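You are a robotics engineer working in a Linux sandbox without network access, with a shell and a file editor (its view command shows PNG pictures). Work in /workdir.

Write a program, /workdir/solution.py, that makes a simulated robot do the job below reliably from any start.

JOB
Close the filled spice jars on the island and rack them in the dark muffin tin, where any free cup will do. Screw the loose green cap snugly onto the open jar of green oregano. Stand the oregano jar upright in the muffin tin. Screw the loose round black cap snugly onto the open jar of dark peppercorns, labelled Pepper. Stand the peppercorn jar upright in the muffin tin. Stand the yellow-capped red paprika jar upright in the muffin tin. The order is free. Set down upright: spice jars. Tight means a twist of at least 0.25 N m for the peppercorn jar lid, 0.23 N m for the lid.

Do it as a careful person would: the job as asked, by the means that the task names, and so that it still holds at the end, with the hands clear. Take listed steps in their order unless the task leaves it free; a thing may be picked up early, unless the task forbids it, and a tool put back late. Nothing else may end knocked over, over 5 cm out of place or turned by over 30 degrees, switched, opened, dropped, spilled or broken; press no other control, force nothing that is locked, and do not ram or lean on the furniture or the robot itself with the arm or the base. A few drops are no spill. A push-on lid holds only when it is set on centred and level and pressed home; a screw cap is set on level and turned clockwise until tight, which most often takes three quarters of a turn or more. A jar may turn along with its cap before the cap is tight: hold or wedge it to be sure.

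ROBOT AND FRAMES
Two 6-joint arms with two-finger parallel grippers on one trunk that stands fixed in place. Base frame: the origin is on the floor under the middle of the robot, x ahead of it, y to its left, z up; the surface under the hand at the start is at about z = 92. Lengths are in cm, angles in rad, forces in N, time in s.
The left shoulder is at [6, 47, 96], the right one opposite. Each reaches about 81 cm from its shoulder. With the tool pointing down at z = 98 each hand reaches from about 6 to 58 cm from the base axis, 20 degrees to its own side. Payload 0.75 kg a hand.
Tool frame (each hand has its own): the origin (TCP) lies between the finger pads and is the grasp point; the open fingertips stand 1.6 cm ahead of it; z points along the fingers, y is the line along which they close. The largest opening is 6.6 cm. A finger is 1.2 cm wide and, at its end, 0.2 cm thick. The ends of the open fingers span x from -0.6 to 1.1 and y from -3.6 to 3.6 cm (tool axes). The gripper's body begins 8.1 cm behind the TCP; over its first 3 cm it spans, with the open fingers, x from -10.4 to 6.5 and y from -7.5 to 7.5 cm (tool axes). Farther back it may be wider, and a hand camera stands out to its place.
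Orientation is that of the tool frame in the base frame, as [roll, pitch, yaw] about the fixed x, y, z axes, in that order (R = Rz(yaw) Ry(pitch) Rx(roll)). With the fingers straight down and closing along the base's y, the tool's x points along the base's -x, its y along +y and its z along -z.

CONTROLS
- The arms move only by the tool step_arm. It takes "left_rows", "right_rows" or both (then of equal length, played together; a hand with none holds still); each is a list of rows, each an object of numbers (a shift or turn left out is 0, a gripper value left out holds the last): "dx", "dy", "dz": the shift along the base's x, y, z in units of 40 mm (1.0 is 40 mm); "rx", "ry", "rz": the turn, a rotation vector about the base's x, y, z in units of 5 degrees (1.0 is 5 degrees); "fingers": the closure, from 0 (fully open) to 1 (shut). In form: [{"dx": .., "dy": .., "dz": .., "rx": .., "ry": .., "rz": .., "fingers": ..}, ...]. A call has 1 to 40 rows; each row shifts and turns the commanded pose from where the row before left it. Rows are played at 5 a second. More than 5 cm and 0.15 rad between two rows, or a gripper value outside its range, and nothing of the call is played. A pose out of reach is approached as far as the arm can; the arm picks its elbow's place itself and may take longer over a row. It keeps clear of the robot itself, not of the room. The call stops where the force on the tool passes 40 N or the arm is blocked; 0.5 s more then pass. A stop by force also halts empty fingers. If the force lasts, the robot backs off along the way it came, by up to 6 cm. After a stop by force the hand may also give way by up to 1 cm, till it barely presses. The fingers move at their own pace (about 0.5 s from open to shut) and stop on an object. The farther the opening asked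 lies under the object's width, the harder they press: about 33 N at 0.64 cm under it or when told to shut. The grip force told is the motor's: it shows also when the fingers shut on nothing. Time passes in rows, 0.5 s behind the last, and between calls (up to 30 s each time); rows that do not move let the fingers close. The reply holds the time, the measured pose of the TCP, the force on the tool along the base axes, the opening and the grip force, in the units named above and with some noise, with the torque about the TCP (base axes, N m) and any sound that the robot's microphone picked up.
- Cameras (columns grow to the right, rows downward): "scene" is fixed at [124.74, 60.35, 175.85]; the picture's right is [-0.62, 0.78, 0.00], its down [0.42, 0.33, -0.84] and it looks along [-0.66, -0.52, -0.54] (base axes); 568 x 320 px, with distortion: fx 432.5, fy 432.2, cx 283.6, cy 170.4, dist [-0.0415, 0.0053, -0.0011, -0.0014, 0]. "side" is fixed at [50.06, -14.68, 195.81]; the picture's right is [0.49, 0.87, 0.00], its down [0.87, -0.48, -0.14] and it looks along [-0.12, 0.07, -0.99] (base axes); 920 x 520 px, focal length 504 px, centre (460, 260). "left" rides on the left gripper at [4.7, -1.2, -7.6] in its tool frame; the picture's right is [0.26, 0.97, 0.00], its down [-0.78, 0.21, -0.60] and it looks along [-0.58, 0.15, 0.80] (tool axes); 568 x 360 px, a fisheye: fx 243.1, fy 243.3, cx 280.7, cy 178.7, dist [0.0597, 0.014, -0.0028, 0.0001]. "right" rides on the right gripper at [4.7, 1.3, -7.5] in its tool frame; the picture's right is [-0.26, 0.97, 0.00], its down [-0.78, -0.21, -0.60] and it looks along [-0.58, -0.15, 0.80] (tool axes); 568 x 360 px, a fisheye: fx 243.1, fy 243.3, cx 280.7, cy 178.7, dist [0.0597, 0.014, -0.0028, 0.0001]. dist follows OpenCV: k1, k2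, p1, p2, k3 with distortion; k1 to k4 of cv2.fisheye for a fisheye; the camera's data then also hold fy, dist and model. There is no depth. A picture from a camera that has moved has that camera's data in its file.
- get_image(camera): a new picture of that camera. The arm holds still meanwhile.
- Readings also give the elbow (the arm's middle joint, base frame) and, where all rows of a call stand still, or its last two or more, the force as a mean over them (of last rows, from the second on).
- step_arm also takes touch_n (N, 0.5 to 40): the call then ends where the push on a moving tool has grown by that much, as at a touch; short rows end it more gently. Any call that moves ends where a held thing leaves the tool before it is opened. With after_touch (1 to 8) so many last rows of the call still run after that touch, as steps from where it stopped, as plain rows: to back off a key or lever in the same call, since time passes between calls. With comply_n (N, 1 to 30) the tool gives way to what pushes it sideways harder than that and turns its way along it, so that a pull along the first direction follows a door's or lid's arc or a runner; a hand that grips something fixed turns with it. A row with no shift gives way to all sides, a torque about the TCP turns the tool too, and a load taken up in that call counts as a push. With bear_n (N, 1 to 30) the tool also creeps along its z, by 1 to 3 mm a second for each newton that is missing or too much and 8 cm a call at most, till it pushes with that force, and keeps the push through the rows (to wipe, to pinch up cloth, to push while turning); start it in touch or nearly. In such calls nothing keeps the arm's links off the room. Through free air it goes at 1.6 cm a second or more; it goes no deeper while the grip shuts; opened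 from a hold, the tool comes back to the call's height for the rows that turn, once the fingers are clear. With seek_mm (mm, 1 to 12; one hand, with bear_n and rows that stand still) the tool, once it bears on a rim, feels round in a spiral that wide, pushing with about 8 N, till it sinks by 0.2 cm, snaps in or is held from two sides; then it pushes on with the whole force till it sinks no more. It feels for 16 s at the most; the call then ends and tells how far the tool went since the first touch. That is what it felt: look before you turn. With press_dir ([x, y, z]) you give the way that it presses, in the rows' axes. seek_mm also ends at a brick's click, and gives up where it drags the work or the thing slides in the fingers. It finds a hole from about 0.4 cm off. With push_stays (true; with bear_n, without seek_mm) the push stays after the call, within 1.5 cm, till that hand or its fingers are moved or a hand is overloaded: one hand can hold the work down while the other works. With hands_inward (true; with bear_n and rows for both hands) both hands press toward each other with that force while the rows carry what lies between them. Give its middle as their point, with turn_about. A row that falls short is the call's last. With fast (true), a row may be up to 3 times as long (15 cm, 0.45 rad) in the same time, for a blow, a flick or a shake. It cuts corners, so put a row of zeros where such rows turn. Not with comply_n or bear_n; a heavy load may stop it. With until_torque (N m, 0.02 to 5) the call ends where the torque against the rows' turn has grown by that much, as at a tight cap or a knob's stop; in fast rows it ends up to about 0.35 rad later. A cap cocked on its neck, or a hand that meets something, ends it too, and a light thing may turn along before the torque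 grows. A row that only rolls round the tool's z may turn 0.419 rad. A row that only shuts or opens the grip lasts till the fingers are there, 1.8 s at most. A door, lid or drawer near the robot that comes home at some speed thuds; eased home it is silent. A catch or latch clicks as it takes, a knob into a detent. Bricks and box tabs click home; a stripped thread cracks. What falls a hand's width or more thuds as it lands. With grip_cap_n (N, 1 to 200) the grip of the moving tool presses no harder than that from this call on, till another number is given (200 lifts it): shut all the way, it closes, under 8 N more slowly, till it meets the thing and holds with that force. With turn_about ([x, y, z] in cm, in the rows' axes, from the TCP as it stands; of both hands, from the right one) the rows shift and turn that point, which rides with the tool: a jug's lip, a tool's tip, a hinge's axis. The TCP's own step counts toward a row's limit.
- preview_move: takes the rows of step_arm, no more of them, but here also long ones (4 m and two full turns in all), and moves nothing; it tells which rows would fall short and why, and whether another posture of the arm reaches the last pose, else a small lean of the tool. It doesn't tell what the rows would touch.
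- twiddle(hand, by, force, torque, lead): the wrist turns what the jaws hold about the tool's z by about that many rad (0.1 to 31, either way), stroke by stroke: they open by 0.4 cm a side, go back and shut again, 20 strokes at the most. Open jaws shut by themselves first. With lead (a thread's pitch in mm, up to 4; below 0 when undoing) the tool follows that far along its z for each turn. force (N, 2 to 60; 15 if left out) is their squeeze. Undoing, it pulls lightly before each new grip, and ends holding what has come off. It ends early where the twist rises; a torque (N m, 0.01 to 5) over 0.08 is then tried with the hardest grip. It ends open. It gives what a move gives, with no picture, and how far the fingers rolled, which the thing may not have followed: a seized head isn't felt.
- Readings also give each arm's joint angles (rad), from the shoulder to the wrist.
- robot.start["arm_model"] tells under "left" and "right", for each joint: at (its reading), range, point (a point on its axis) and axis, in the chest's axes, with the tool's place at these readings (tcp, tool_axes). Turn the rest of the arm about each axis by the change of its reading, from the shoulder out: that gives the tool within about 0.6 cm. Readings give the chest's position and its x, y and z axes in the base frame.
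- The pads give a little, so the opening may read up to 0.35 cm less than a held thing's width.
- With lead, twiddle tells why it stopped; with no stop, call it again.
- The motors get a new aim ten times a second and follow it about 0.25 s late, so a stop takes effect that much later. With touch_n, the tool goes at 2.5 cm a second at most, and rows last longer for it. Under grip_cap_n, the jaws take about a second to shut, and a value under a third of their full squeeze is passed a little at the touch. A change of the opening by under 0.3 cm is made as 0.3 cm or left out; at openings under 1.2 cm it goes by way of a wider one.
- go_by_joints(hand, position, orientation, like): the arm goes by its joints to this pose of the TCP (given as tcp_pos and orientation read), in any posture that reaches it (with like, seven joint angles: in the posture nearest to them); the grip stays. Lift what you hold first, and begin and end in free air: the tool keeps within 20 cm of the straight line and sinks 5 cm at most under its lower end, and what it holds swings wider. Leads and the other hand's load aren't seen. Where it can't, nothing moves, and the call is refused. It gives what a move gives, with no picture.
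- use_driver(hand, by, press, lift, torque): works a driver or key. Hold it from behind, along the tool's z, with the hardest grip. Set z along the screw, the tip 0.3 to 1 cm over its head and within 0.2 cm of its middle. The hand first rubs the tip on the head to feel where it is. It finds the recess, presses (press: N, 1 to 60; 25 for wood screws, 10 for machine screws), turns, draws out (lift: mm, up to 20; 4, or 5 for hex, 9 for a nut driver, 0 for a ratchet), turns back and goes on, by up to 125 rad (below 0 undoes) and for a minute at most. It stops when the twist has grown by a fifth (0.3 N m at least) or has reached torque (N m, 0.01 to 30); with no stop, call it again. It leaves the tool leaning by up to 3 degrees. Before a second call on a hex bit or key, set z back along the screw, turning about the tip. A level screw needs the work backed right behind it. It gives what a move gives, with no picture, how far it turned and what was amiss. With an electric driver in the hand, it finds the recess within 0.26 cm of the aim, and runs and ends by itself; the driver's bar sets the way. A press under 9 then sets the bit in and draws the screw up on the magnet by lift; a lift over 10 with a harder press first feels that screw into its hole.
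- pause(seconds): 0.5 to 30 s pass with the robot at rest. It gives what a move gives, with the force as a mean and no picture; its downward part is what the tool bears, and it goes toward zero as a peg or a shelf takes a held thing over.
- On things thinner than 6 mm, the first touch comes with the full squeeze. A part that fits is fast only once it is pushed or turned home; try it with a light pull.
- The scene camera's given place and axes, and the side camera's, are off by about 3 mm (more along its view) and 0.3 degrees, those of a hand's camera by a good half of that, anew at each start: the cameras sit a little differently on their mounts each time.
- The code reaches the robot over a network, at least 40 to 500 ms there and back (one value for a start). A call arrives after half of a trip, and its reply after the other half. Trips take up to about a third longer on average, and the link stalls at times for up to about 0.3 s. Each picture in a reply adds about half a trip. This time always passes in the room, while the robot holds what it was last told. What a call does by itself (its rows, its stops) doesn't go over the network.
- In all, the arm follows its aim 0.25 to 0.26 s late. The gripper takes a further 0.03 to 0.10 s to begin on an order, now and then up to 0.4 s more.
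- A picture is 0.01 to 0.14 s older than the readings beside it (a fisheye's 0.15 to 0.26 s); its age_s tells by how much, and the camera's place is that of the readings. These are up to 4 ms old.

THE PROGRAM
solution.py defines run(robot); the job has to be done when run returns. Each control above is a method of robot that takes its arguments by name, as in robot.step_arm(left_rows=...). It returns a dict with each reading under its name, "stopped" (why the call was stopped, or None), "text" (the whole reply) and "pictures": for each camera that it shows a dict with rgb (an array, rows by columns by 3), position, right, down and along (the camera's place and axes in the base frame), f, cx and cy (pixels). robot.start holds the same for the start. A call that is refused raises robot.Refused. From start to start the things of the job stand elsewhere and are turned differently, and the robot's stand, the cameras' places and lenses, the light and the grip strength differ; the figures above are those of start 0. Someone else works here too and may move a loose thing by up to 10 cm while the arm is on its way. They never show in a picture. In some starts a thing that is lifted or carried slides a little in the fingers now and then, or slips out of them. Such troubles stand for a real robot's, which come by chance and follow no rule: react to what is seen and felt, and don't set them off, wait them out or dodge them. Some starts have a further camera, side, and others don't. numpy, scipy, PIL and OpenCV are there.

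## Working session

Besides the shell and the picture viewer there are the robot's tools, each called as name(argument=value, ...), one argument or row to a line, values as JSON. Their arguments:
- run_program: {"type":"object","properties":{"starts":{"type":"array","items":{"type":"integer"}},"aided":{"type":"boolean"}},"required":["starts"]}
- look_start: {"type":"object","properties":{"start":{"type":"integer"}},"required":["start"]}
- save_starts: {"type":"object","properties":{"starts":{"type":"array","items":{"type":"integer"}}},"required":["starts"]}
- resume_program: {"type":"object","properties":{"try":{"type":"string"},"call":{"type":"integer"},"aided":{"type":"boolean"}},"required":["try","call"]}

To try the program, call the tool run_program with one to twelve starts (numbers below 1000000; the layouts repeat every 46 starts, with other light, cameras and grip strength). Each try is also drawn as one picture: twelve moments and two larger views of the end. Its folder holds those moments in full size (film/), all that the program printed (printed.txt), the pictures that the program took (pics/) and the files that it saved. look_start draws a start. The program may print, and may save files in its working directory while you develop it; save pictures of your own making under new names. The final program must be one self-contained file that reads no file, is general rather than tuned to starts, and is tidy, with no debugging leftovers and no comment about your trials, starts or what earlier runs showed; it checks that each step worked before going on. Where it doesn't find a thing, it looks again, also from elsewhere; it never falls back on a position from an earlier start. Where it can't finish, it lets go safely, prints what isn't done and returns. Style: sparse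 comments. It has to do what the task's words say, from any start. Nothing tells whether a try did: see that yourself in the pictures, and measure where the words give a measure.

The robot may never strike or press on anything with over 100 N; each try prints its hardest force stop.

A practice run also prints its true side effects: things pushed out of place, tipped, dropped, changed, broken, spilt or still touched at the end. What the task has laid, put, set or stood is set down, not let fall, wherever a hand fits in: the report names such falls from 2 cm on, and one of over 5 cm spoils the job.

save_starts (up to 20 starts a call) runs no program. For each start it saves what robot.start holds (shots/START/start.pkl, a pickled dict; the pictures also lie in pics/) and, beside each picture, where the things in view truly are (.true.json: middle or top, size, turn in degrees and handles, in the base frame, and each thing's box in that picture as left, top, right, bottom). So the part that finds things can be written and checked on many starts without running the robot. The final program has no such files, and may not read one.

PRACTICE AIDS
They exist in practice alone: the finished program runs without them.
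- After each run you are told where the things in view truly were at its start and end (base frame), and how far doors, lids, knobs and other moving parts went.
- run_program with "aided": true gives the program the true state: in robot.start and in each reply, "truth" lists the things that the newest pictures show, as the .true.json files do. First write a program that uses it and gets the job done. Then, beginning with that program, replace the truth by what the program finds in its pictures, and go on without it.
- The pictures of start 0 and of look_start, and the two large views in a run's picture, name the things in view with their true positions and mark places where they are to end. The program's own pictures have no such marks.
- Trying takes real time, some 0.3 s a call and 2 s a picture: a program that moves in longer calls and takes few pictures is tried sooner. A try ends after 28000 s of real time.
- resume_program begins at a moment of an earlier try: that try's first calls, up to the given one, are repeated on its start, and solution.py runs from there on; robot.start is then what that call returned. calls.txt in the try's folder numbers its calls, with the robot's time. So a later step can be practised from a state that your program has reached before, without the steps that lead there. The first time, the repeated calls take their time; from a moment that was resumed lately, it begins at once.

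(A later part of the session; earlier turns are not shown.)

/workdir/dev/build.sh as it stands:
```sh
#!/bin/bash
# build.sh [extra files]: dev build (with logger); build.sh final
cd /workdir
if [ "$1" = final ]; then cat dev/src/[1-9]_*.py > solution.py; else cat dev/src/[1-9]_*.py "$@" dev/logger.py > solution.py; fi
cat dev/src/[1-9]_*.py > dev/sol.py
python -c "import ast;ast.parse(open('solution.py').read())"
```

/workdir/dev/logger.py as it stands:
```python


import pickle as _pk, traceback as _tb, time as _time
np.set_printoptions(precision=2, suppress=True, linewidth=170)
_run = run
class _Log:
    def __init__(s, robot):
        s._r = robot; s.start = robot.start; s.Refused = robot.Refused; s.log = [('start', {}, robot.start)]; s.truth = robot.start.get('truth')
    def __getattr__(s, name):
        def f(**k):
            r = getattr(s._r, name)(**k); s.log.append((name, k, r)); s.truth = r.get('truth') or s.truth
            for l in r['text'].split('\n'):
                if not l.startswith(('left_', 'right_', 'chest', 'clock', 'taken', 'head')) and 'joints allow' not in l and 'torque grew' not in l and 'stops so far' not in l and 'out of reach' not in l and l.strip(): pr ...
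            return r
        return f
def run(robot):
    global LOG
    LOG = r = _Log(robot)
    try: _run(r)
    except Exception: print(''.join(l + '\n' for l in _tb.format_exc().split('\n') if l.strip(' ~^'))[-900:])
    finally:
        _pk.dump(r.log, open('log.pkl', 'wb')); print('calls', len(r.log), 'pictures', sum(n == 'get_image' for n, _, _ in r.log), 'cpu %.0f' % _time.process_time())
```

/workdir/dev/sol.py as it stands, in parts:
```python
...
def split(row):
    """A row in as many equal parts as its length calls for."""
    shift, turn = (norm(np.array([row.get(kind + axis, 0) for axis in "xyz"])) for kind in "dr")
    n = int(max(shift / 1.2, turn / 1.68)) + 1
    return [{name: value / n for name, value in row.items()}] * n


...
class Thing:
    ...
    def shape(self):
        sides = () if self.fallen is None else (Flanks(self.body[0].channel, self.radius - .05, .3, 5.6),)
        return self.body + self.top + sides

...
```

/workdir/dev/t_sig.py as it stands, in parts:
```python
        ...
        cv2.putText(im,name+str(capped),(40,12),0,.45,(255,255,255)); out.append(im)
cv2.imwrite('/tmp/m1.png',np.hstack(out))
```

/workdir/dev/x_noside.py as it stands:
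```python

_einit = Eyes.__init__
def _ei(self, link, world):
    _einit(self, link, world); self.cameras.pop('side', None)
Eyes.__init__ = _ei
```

run_program(
  starts=[255,256,257,258,259,260,261,262,263,264,265,266],
)

```text
start 255: the program ran to its end; ended at 743 s after 510 calls; force stops 0; side effects: none; picture: runs/042_start255/film.png
truly, at the start (base frame, cm): spice jar middle [36.6, -3.5, 97.0], turned 68.0 degrees; muffin tin middle [59.3, 3.9, 93.6], turned -103.0 degrees; peppercorn jar middle [27.6, -11.9, 98.1], turned -77.0 degrees; spice jar middle [38.8, -20.6, 97.0], turned -80.0 degrees; lid middle [38.8, -20.6, 101.4], turned -80.0 degrees; lid middle [27.2, 11.0, 92.9], turned -90.0 degrees; peppercorn jar lid middle [27.2, -3.0, 93.1], turned -90.0 degrees; left island drawer middle [46.4, 21.0, 77.6], slid to 0.0 (shut 0.0, open 37.0); middle island drawer middle [46.4, -33.0, 77.6], slid to 0.0 (shut 0.0, open 37.0)
truly, at the end (base frame, cm): spice jar middle [53.7, 17.3, 97.4], turned -16.0 degrees; muffin tin middle [59.3, 3.9, 93.6], turned -103.0 degrees; peppercorn jar middle [48.5, -6.0, 98.5], turned 169.0 degrees; spice jar middle [50.1, 1.8, 97.4], turned -68.0 degrees; grill dial middle [60.7, -51.3, 97.3], turned to 0.0 degrees (shut 0.0, open 230.0)
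truly, parts that move: left island drawer slides from 0 (shut) to 370 (open) mm: 0 at the start, 0 to 0 on the way, 0 at the end; middle island drawer slides from 0 (shut) to 370 (open) mm: 0 at the start, 0 to 0 on the way, 0 at the end; grill dial turns from 0 (shut) to 230 (open) degrees: 0 at the start, 0 to 0 on the way, 0 at the end
All three jars are closed and racked.

start 256: the program ran to its end; ended at 658 s after 453 calls; force stops 0; side effects: none; picture: runs/042_start256/film.png
truly, at the start (base frame, cm): spice jar middle [39.5, 24.0, 97.0], turned -58.0 degrees; muffin tin middle [67.2, 13.6, 93.6], turned -96.0 degrees; peppercorn jar middle [41.4, -1.6, 98.1], turned 92.0 degrees; spice jar middle [33.6, -5.4, 97.0], turned -101.0 degrees; lid middle [35.0, 14.5, 92.9], turned -90.0 degrees; lid middle [33.6, -5.4, 101.4], turned -101.0 degrees; peppercorn jar lid middle [35.0, 0.5, 93.1], turned -90.0 degrees; grill dial middle [60.7, -51.3, 97.3], turned to 0.0 degrees (shut 0.0, open 230.0); left island drawer middle [46.4, 21.0, 77.6], slid to 0.0 (shut 0.0, open 37.0); middle island drawer middle [46.4, -33.0, 77.6], slid to 0.0 (shut 0.0, open 37.0)
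truly, at the end (base frame, cm): spice jar middle [59.3, 18.5, 97.4], turned -138.0 degrees; muffin tin middle [67.2, 13.6, 93.6], turned -96.0 degrees; peppercorn jar middle [60.2, 26.5, 98.5], turned -22.0 degrees; spice jar middle [57.5, 2.7, 97.4], turned -92.0 degrees; grill dial middle [60.7, -51.3, 97.3], turned to 0.0 degrees (shut 0.0, open 230.0)
truly, parts that move: grill dial turns from 0 (shut) to 230 (open) degrees: 0 at the start, 0 to 0 on the way, 0 at the end; left island drawer slides from 0 (shut) to 370 (open) mm: 0 at the start, 0 to 0 on the way, 0 at the end; middle island drawer slides from 0 (shut) to 370 (open) mm: 0 at the start, 0 to 0 on the way, 0 at the end
All three jars are closed and racked.

start 257: the program ran to its end; ended at 658 s after 474 calls; force stops 0; side effects: none; picture: runs/042_start257/film.png
truly, at the start (base frame, cm): spice jar middle [42.4, 30.9, 97.0], turned 19.0 degrees; muffin tin middle [67.0, 12.6, 93.6], turned -90.0 degrees; peppercorn jar middle [40.4, -2.4, 98.1], turned 132.0 degrees; spice jar middle [37.8, -11.9, 97.0], turned 61.0 degrees; lid middle [40.0, 18.6, 92.9], turned -90.0 degrees; peppercorn jar lid middle [40.0, 4.6, 93.1], turned -90.0 degrees; lid middle [37.8, -11.9, 101.4], turned 61.0 degrees; grill dial middle [65.7, -36.3, 97.3], turned to 0.0 degrees (shut 0.0, open 230.0)
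truly, at the end (base frame, cm): spice jar middle [58.7, 24.5, 97.4], turned -69.0 degrees; muffin tin middle [67.0, 12.6, 93.6], turned -90.0 degrees; peppercorn jar middle [58.7, 8.6, 98.5], turned 71.0 degrees; spice jar middle [58.6, 0.4, 97.4], turned 56.0 degrees
truly, parts that move: grill dial turns from 0 (shut) to 230 (open) degrees: 0 at the start, 0 to 0 on the way, 0 at the end; left island drawer slides from 0 (shut) to 370 (open) mm: 0 at the start, 0 to 0 on the way, 0 at the end; middle island drawer slides from 0 (shut) to 370 (open) mm: 0 at the start, 0 to 0 on the way, 0 at the end
Setback: the peppercorn jar cannot be made out in its cup.
All three jars are closed and racked.

start 258: the program ran to its end; ended at 760 s after 476 calls; force stops 0; side effects: none; picture: runs/042_start258/film.png
truly, at the start (base frame, cm): spice jar middle [37.2, 46.0, 97.0], turned -119.0 degrees; muffin tin middle [62.0, 33.0, 93.6], turned -90.0 degrees; peppercorn jar middle [44.1, 28.1, 98.1], turned 118.0 degrees; spice jar middle [33.3, 8.9, 97.0], turned -101.0 degrees; lid middle [35.0, 39.0, 92.9], turned -90.0 degrees; peppercorn jar lid middle [35.0, 25.0, 93.1], turned -90.0 degrees; lid middle [33.3, 8.9, 101.4], turned -101.0 degrees; grill dial middle [60.7, -31.3, 97.3], turned to 0.0 degrees (shut 0.0, open 230.0); left island drawer middle [46.4, 41.0, 77.6], slid to 0.0 (shut 0.0, open 37.0)
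truly, at the end (base frame, cm): spice jar middle [53.6, 20.9, 97.4], turned 93.0 degrees; muffin tin middle [62.0, 33.0, 93.6], turned -90.0 degrees; peppercorn jar middle [53.6, 29.0, 98.5], turned 19.0 degrees; spice jar middle [53.8, 45.1, 97.4], turned -47.0 degrees; lid middle [53.8, 45.1, 101.8], turned -47.0 degrees; peppercorn jar lid middle [53.6, 29.0, 103.9], turned 138.0 degrees; right island drawer middle [46.4, -67.0, 77.6], slid to 0.0 (shut 0.0, open 37.0)
truly, parts that move: grill dial turns from 0 (shut) to 230 (open) degrees: 0 at the start, 0 to 0 on the way, 0 at the end; left island drawer slides from 0 (shut) to 370 (open) mm: 0 at the start, 0 to 0 on the way, 0 at the end; right island drawer slides from 0 (shut) to 370 (open) mm: 0 at the start, 0 to 0 on the way, 0 at the end; middle island drawer slides from 0 (shut) to 370 (open) mm: 0 at the start, 0 to 0 on the way, 0 at the end
All three jars are closed and racked.

start 259: the program ran to its end; ended at 659 s after 431 calls; force stops 1, the hardest at 40 N; side effects: none; picture: runs/042_start259/film.png
truly, at the start (base frame, cm): spice jar middle [42.2, 28.6, 97.0], turned 39.0 degrees; muffin tin middle [64.6, 10.1, 93.6], turned 78.0 degrees; peppercorn jar middle [33.8, 10.5, 98.1], turned 22.0 degrees; spice jar middle [35.5, -16.3, 97.0], turned -112.0 degrees; lid middle [35.0, 17.3, 92.9], turned -90.0 degrees; peppercorn jar lid middle [35.0, 3.3, 93.1], turned -90.0 degrees; lid middle [35.5, -16.3, 101.4], turned -112.0 degrees; grill dial middle [60.7, -51.3, 97.3], turned to 0.0 degrees (shut 0.0, open 230.0); left island drawer middle [46.4, 21.0, 77.6], slid to 0.0 (shut 0.0, open 37.0); middle island drawer middle [46.4, -33.0, 77.6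], slid to 0.0 (shut 0.0, open 37.0)
truly, at the end (base frame, cm): spice jar middle [54.1, -0.1, 97.4], turned -110.0 degrees; muffin tin middle [64.7, 10.0, 93.6], turned 79.0 degrees; peppercorn jar middle [58.9, 23.4, 98.5], turned 44.0 degrees; spice jar middle [55.8, 7.6, 97.4], turned -85.0 degrees; grill dial middle [60.7, -51.3, 97.3], turned to 0.0 degrees (shut 0.0, open 230.0)
truly, parts that move: grill dial turns from 0 (shut) to 230 (open) degrees: 0 at the start, 0 to 0 on the way, 0 at the end; left island drawer slides from 0 (shut) to 370 (open) mm: 0 at the start, 0 to 0 on the way, 0 at the end; middle island drawer slides from 0 (shut) to 370 (open) mm: 0 at the start, 0 to 0 on the way, 0 at the end
All three jars are closed and racked.

start 260: the program ran to its end; ended at 782 s after 468 calls; force stops 0; side effects: none; picture: runs/042_start260/film.png
truly, at the start (base frame, cm): spice jar middle [38.6, 17.1, 97.0], turned 137.0 degrees; muffin tin middle [64.6, 8.4, 93.6], turned -103.0 degrees; peppercorn jar middle [41.2, -4.1, 98.1], turned 15.0 degrees; spice jar middle [30.9, -18.5, 97.0], turned -131.0 degrees; lid middle [30.9, -18.5, 101.4], turned -131.0 degrees; peppercorn jar lid middle [35.0, -7.9, 93.1], turned -90.0 degrees; lid middle [35.0, 6.1, 92.9], turned -90.0 degrees; left island drawer middle [46.4, 21.0, 77.6], slid to 0.0 (shut 0.0, open 37.0)
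truly, at the end (base frame, cm): spice jar middle [59.0, 22.1, 97.4], turned 75.0 degrees; muffin tin middle [64.6, 8.4, 93.6], turned -103.0 degrees; peppercorn jar middle [55.6, 6.3, 98.5], turned -78.0 degrees; spice jar middle [53.9, -1.4, 97.4], turned -98.0 degrees; grill dial middle [60.7, -51.3, 97.3], turned to 0.0 degrees (shut 0.0, open 230.0)
truly, parts that move: left island drawer slides from 0 (shut) to 370 (open) mm: 0 at the start, 0 to 0 on the way, 0 at the end; grill dial turns from 0 (shut) to 230 (open) degrees: 0 at the start, 0 to 0 on the way, 0 at the end; middle island drawer slides from 0 (shut) to 370 (open) mm: 0 at the start, 0 to 0 on the way, 0 at the end
All three jars are closed and racked.

start 261: the program ran to its end; ended at 686 s after 496 calls; force stops 0; side effects: none; picture: runs/042_start261/film.png
truly, at the start (base frame, cm): spice jar middle [44.3, 34.9, 97.0], turned -104.0 degrees; muffin tin middle [74.0, 20.0, 93.6], turned -90.0 degrees; peppercorn jar middle [55.5, 7.7, 98.1], turned 122.0 degrees; spice jar middle [44.7, -6.8, 97.0], turned -178.0 degrees; lid middle [47.0, 26.0, 92.9], turned -90.0 degrees; peppercorn jar lid middle [47.0, 12.0, 93.1], turned -90.0 degrees; lid middle [44.7, -6.8, 101.4], turned -178.0 degrees; grill dial middle [65.7, -36.3, 97.3], turned to 0.0 degrees (shut 0.0, open 230.0); left island drawer middle [51.4, 36.0, 77.6], slid to 0.0 (shut 0.0, open 37.0)
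truly, at the end (base frame, cm): spice jar middle [65.7, 23.9, 97.4], turned 151.0 degrees; muffin tin middle [74.0, 20.0, 93.6], turned -90.0 degrees; peppercorn jar middle [65.7, 32.0, 98.5], turned 41.0 degrees; spice jar middle [65.6, 16.1, 97.4], turned -151.0 degrees
truly, parts that move: grill dial turns from 0 (shut) to 230 (open) degrees: 0 at the start, 0 to 0 on the way, 0 at the end; left island drawer slides from 0 (shut) to 370 (open) mm: 0 at the start, 0 to 0 on the way, 0 at the end; middle island drawer slides from 0 (shut) to 370 (open) mm: 0 at the start, 0 to 0 on the way, 0 at the end
Setback: the peppercorn jar cannot be made out in its cup.
All three jars are closed and racked.

start 262: the program ran to its end; ended at 717 s after 545 calls; force stops 0; side effects: none; picture: runs/042_start262/film.png
truly, at the start (base frame, cm): spice jar middle [55.1, 25.1, 97.0], turned 62.0 degrees; muffin tin middle [75.8, 22.4, 93.6], turned -80.0 degrees; peppercorn jar middle [41.6, 5.4, 98.1], turned -14.0 degrees; spice jar middle [48.8, -10.6, 97.0], turned 23.0 degrees; lid middle [48.8, -10.6, 101.4], turned 23.0 degrees
truly, at the end (base frame, cm): spice jar middle [68.6, 17.0, 97.4], turned -9.0 degrees; muffin tin middle [76.1, 22.3, 93.6], turned -81.0 degrees; peppercorn jar middle [66.0, 32.8, 98.6], turned -89.0 degrees; spice jar middle [74.3, 34.1, 97.4], turned 69.0 degrees
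truly, parts that move: left island drawer slides from 0 (shut) to 370 (open) mm: 0 at the start, 0 to 0 on the way, 0 at the end; middle island drawer slides from 0 (shut) to 370 (open) mm: 0 at the start, 0 to 0 on the way, 0 at the end; grill dial turns from 0 (shut) to 230 (open) degrees: 0 at the start, 0 to 0 on the way, 0 at the end
All three jars are closed and racked.

start 263: the program ran to its end; ended at 694 s after 500 calls; force stops 0; side effects: none; picture: runs/042_start263/film.png
truly, at the start (base frame, cm): spice jar middle [43.8, 29.6, 97.0], turned -116.0 degrees; muffin tin middle [68.9, 14.7, 93.6], turned -99.0 degrees; peppercorn jar middle [46.8, -4.8, 98.1], turned -19.0 degrees; spice jar middle [36.9, -11.6, 97.0], turned -143.0 degrees; lid middle [40.0, 17.8, 92.9], turned -90.0 degrees; peppercorn jar lid middle [40.0, 3.8, 93.1], turned -90.0 degrees; lid middle [36.9, -11.6, 101.4], turned -143.0 degrees; grill dial middle [65.7, -36.3, 97.3], turned to 0.0 degrees (shut 0.0, open 230.0)
truly, at the end (base frame, cm): spice jar middle [62.4, 27.8, 97.4], turned 145.0 degrees; muffin tin middle [68.9, 14.7, 93.6], turned -99.0 degrees; peppercorn jar middle [58.8, 4.1, 98.5], turned -130.0 degrees; spice jar middle [60.1, 11.9, 97.4], turned -113.0 degrees
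truly, parts that move: grill dial turns from 0 (shut) to 230 (open) degrees: 0 at the start, 0 to 0 on the way, 0 at the end; left island drawer slides from 0 (shut) to 370 (open) mm: 0 at the start, 0 to 0 on the way, 0 at the end; middle island drawer slides from 0 (shut) to 370 (open) mm: 0 at the start, 0 to 0 on the way, 0 at the end
All three jars are closed and racked.

start 264: the program ran to its end; ended at 814 s after 520 calls; force stops 0; side effects: none; picture: runs/042_start264/film.png
truly, at the start (base frame, cm): spice jar middle [51.2, 26.9, 97.0], turned 16.0 degrees; muffin tin middle [71.9, 17.5, 93.6], turned 100.0 degrees; peppercorn jar middle [48.5, 5.7, 98.1], turned 36.0 degrees; spice jar middle [56.0, -9.2, 97.0], turned 74.0 degrees; lid middle [40.0, 22.6, 92.9], turned -90.0 degrees; peppercorn jar lid middle [40.0, 8.6, 93.1], turned -90.0 degrees; lid middle [56.0, -9.2, 101.4], turned 74.0 degrees; grill dial middle [65.7, -36.3, 97.3], turned to 0.0 degrees (shut 0.0, open 230.0)
truly, at the end (base frame, cm): spice jar middle [61.7, 28.0, 97.4], turned -103.0 degrees; muffin tin middle [71.8, 17.5, 93.6], turned 99.0 degrees; peppercorn jar middle [65.6, 4.3, 98.5], turned -61.0 degrees; spice jar middle [62.8, 20.2, 97.4], turned 131.0 degrees
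truly, parts that move: grill dial turns from 0 (shut) to 230 (open) degrees: 0 at the start, 0 to 0 on the way, 0 at the end; left island drawer slides from 0 (shut) to 370 (open) mm: 0 at the start, 0 to 0 on the way, 0 at the end; middle island drawer slides from 0 (shut) to 370 (open) mm: 0 at the start, 0 to 0 on the way, 0 at the end
All three jars are closed and racked.

start 265: the program ran to its end; ended at 719 s after 512 calls; force stops 0; side effects: none; picture: runs/042_start265/film.png
truly, at the start (base frame, cm): spice jar middle [43.9, 52.4, 97.0], turned -59.0 degrees; muffin tin middle [62.0, 37.2, 93.6], turned -90.0 degrees; peppercorn jar middle [30.7, 22.8, 98.1], turned -21.0 degrees; spice jar middle [42.2, 12.2, 97.0], turned -113.0 degrees; lid middle [35.0, 43.2, 92.9], turned -90.0 degrees; peppercorn jar lid middle [35.0, 29.2, 93.1], turned -90.0 degrees; lid middle [42.2, 12.2, 101.4], turned -113.0 degrees; right island drawer middle [46.4, -47.0, 77.6], slid to 0.0 (shut 0.0, open 37.0)
truly, at the end (base frame, cm): spice jar middle [53.7, 25.0, 97.4], turned -155.0 degrees; muffin tin middle [62.3, 36.9, 93.6], turned -91.0 degrees; peppercorn jar middle [54.1, 49.0, 98.6], turned -83.0 degrees; spice jar middle [54.0, 41.0, 97.4], turned -77.0 degrees; peppercorn jar lid middle [54.1, 49.0, 104.0], turned 132.0 degrees; lid middle [54.0, 41.0, 101.8], turned -77.0 degrees; lid middle [53.7, 25.0, 101.8], turned 64.0 degrees; left island drawer middle [46.4, 61.0, 77.6], slid to 0.0 (shut 0.0, open 37.0)
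truly, parts that move: right island drawer slides from 0 (shut) to 370 (open) mm: 0 at the start, 0 to 0 on the way, 0 at the end; left island drawer slides from 0 (shut) to 370 (open) mm: 0 at the start, 0 to 0 on the way, 0 at the end; middle island drawer slides from 0 (shut) to 370 (open) mm: 0 at the start, 0 to 0 on the way, 0 at the end; grill dial turns from 0 (shut) to 230 (open) degrees: 0 at the start, 0 to 0 on the way, 0 at the end
Setback: the peppercorn jar cannot be made out in its cup.
All three jars are closed and racked.

start 266: the program ran to its end; ended at 775 s after 601 calls; force stops 0; side effects: none; picture: runs/042_start266/film.png
truly, at the start (base frame, cm): spice jar middle [54.0, 34.8, 97.0], turned 52.0 degrees; muffin tin middle [72.0, 15.5, 93.6], turned -90.0 degrees; peppercorn jar middle [46.4, 14.1, 98.1], turned 116.0 degrees; spice jar middle [50.8, -14.2, 97.0], turned 32.0 degrees; lid middle [50.8, -14.2, 101.4], turned 32.0 degrees
truly, at the end (base frame, cm): spice jar middle [63.6, 19.7, 97.4], turned -73.0 degrees; muffin tin middle [71.9, 15.7, 93.6], turned -90.0 degrees; peppercorn jar middle [63.6, 27.7, 98.6], turned 37.0 degrees; spice jar middle [63.5, 11.9, 97.4], turned 44.0 degrees
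truly, parts that move: left island drawer slides from 0 (shut) to 370 (open) mm: 0 at the start, 0 to 0 on the way, 0 at the end; middle island drawer slides from 0 (shut) to 370 (open) mm: 0 at the start, 0 to 0 on the way, 0 at the end; grill dial turns from 0 (shut) to 230 (open) degrees: 0 at the start, 0 to 0 on the way, 0 at the end
Setback: the peppercorn jar cannot be made out in its cup.
All three jars are closed and racked.
```

```bash
cd /workdir/runs && ls 042_start255 042_start255/film; ls 042_start255/pics | tail -4; tail -3 042_start255/calls.txt | cut -c1-200
```

```text
042_start255:
calls.txt
film
film.png
pics
printed.txt
solution.py

042_start255/film:
00_0s.png
01_74s.png
02_143s.png
03_253s.png
04_406s.png
05_453s.png
06_474s.png
07_562s.png
08_693s.png
09_706s.png
10_713s.png
11_743s.png
543_left.json
543_left.png
548_left.json
548_left.png
508 738.3 s pause
509 738.5 s get_image
510 743.4 s step_arm
```

View /workdir/runs/042_start262/film.png

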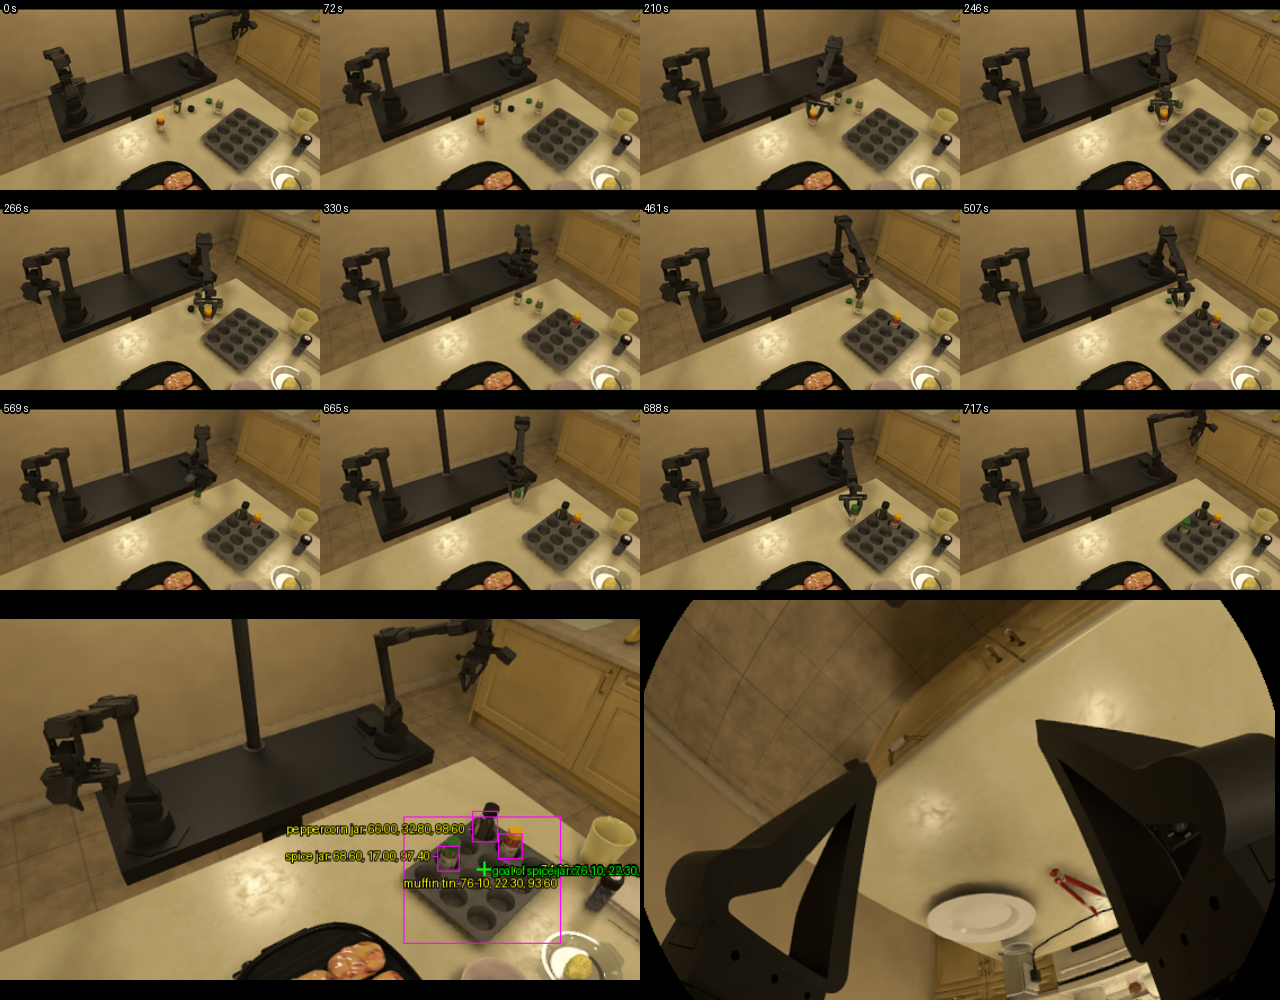

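```bash
cd /workdir && cat > dev/t_ends.py <<'EOF'
import sys,glob,cv2,numpy as np
from scipy import ndimage
ims=[]
for d in sorted(glob.glob('/workdir/runs/%s_*'%sys.argv[1])):
    F=sorted(glob.glob(d+'/film/*.png')); a,b=cv2.imread(F[1]),cv2.imread(F[-1]); f=b.astype(float)+1
    g=cv2.GaussianBlur(((f[...,1]/f[...,2]>1.25)&(f[...,1]>f[...,0]*1.2)&(f[...,1]>35)).astype(np.float32),(0,0),3)
    y,x=np.unravel_index(g.argmax(),g.shape); r=int(b.shape[1]*.13)
    im=cv2.resize(cv2.getRectSubPix(b,(2*r,int(1.5*r)),(float(x),float(y+5))),(400,300),interpolation=cv2.INTER_CUBIC)
    im=np.clip(im*(220/np.percentile(im,95)),0,255).astype(np.uint8); cv2.putText(im,d.split('start')[-1],(4,20),0,.7,(0,0,255),2); ims.append(im)
while len(ims)%4: ims.append(ims[0]*0)
cv2.imwrite('/tmp/m1.png',np.vstack([np.hstack(ims[i:i+4]) for i in range(0,len(ims),4)]))
EOF
rm -f /tmp/m1.png; python dev/t_ends.py 042
```

```text
(no output)
```

View /tmp/m1.png

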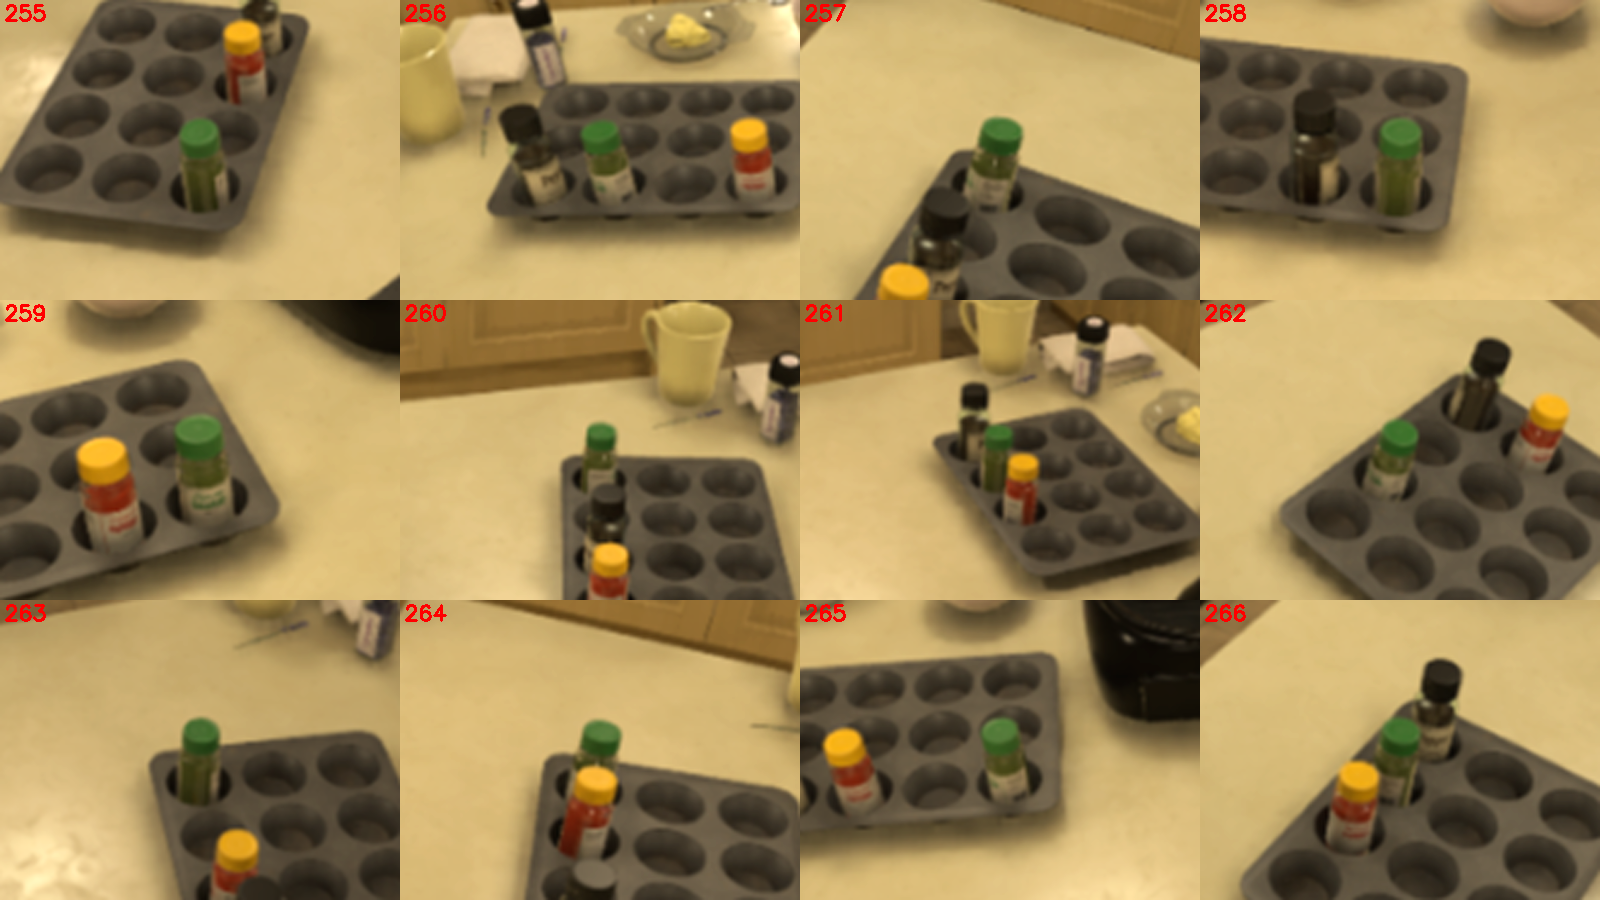

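```bash
cd /workdir && sed -i 's/b.shape\[1\]\*.13/b.shape[1]*.24/' dev/t_ends.py && rm -f /tmp/m1.png; python dev/t_ends.py 042; dev/build.sh dev/trace.py dev/x_noside.py
```

```text
(no output)
```

View /tmp/m1.png

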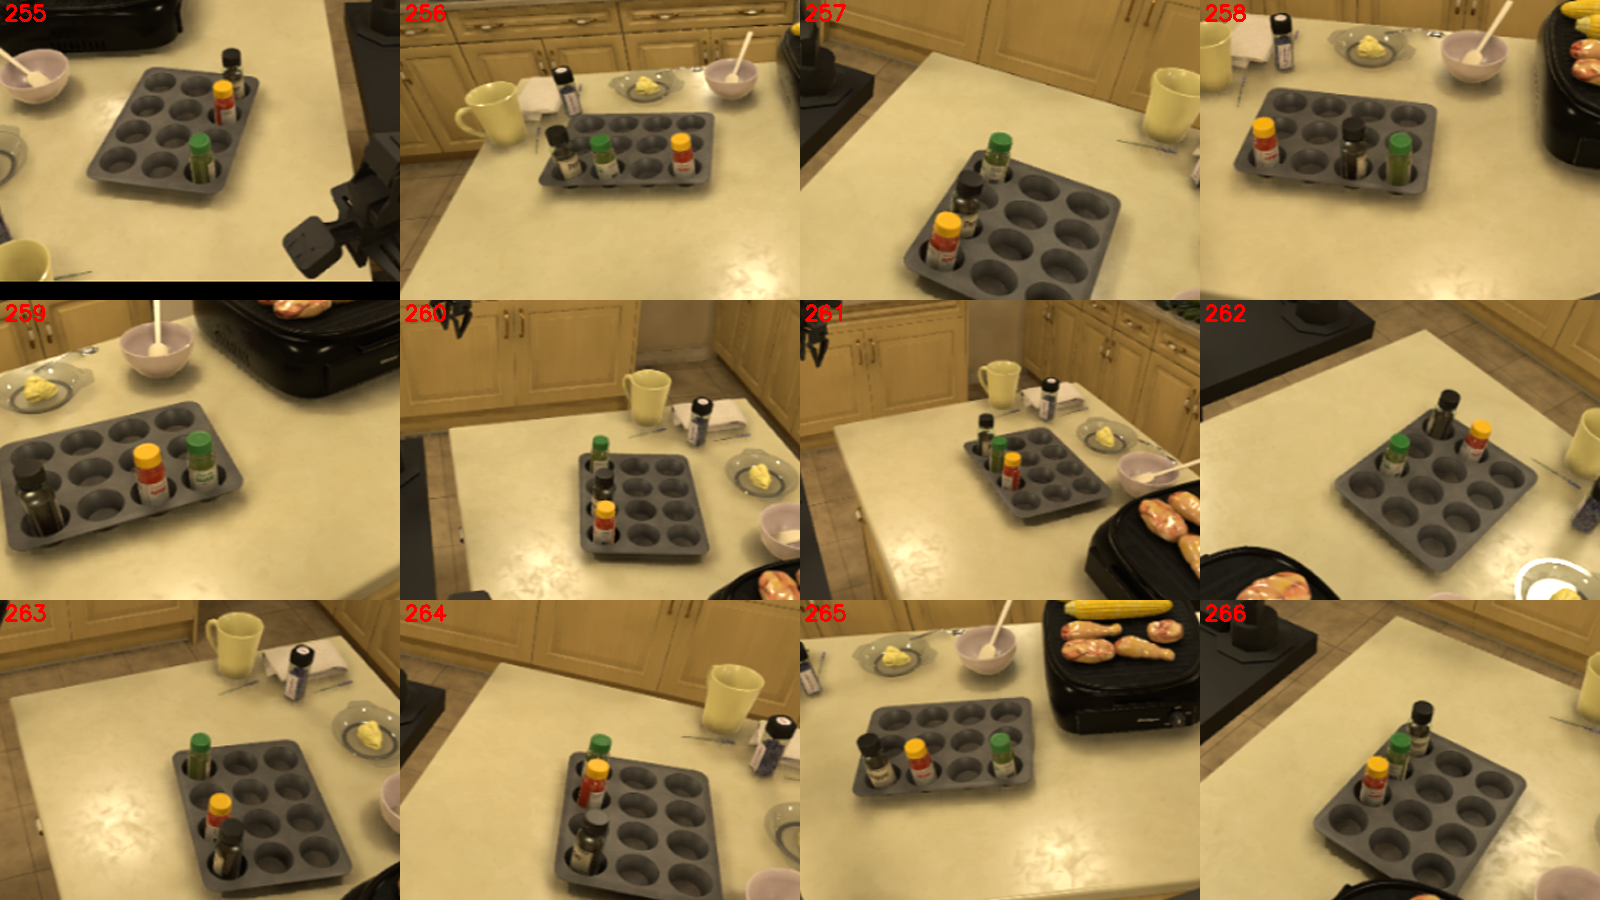

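```bash
cd /workdir && dev/build.sh dev/trace.py dev/x_noside.py dev/x_move.py; ls -la solution.py
```

```text
-rw-r--r-- 1 agent agent 107312 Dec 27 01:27 solution.py
```

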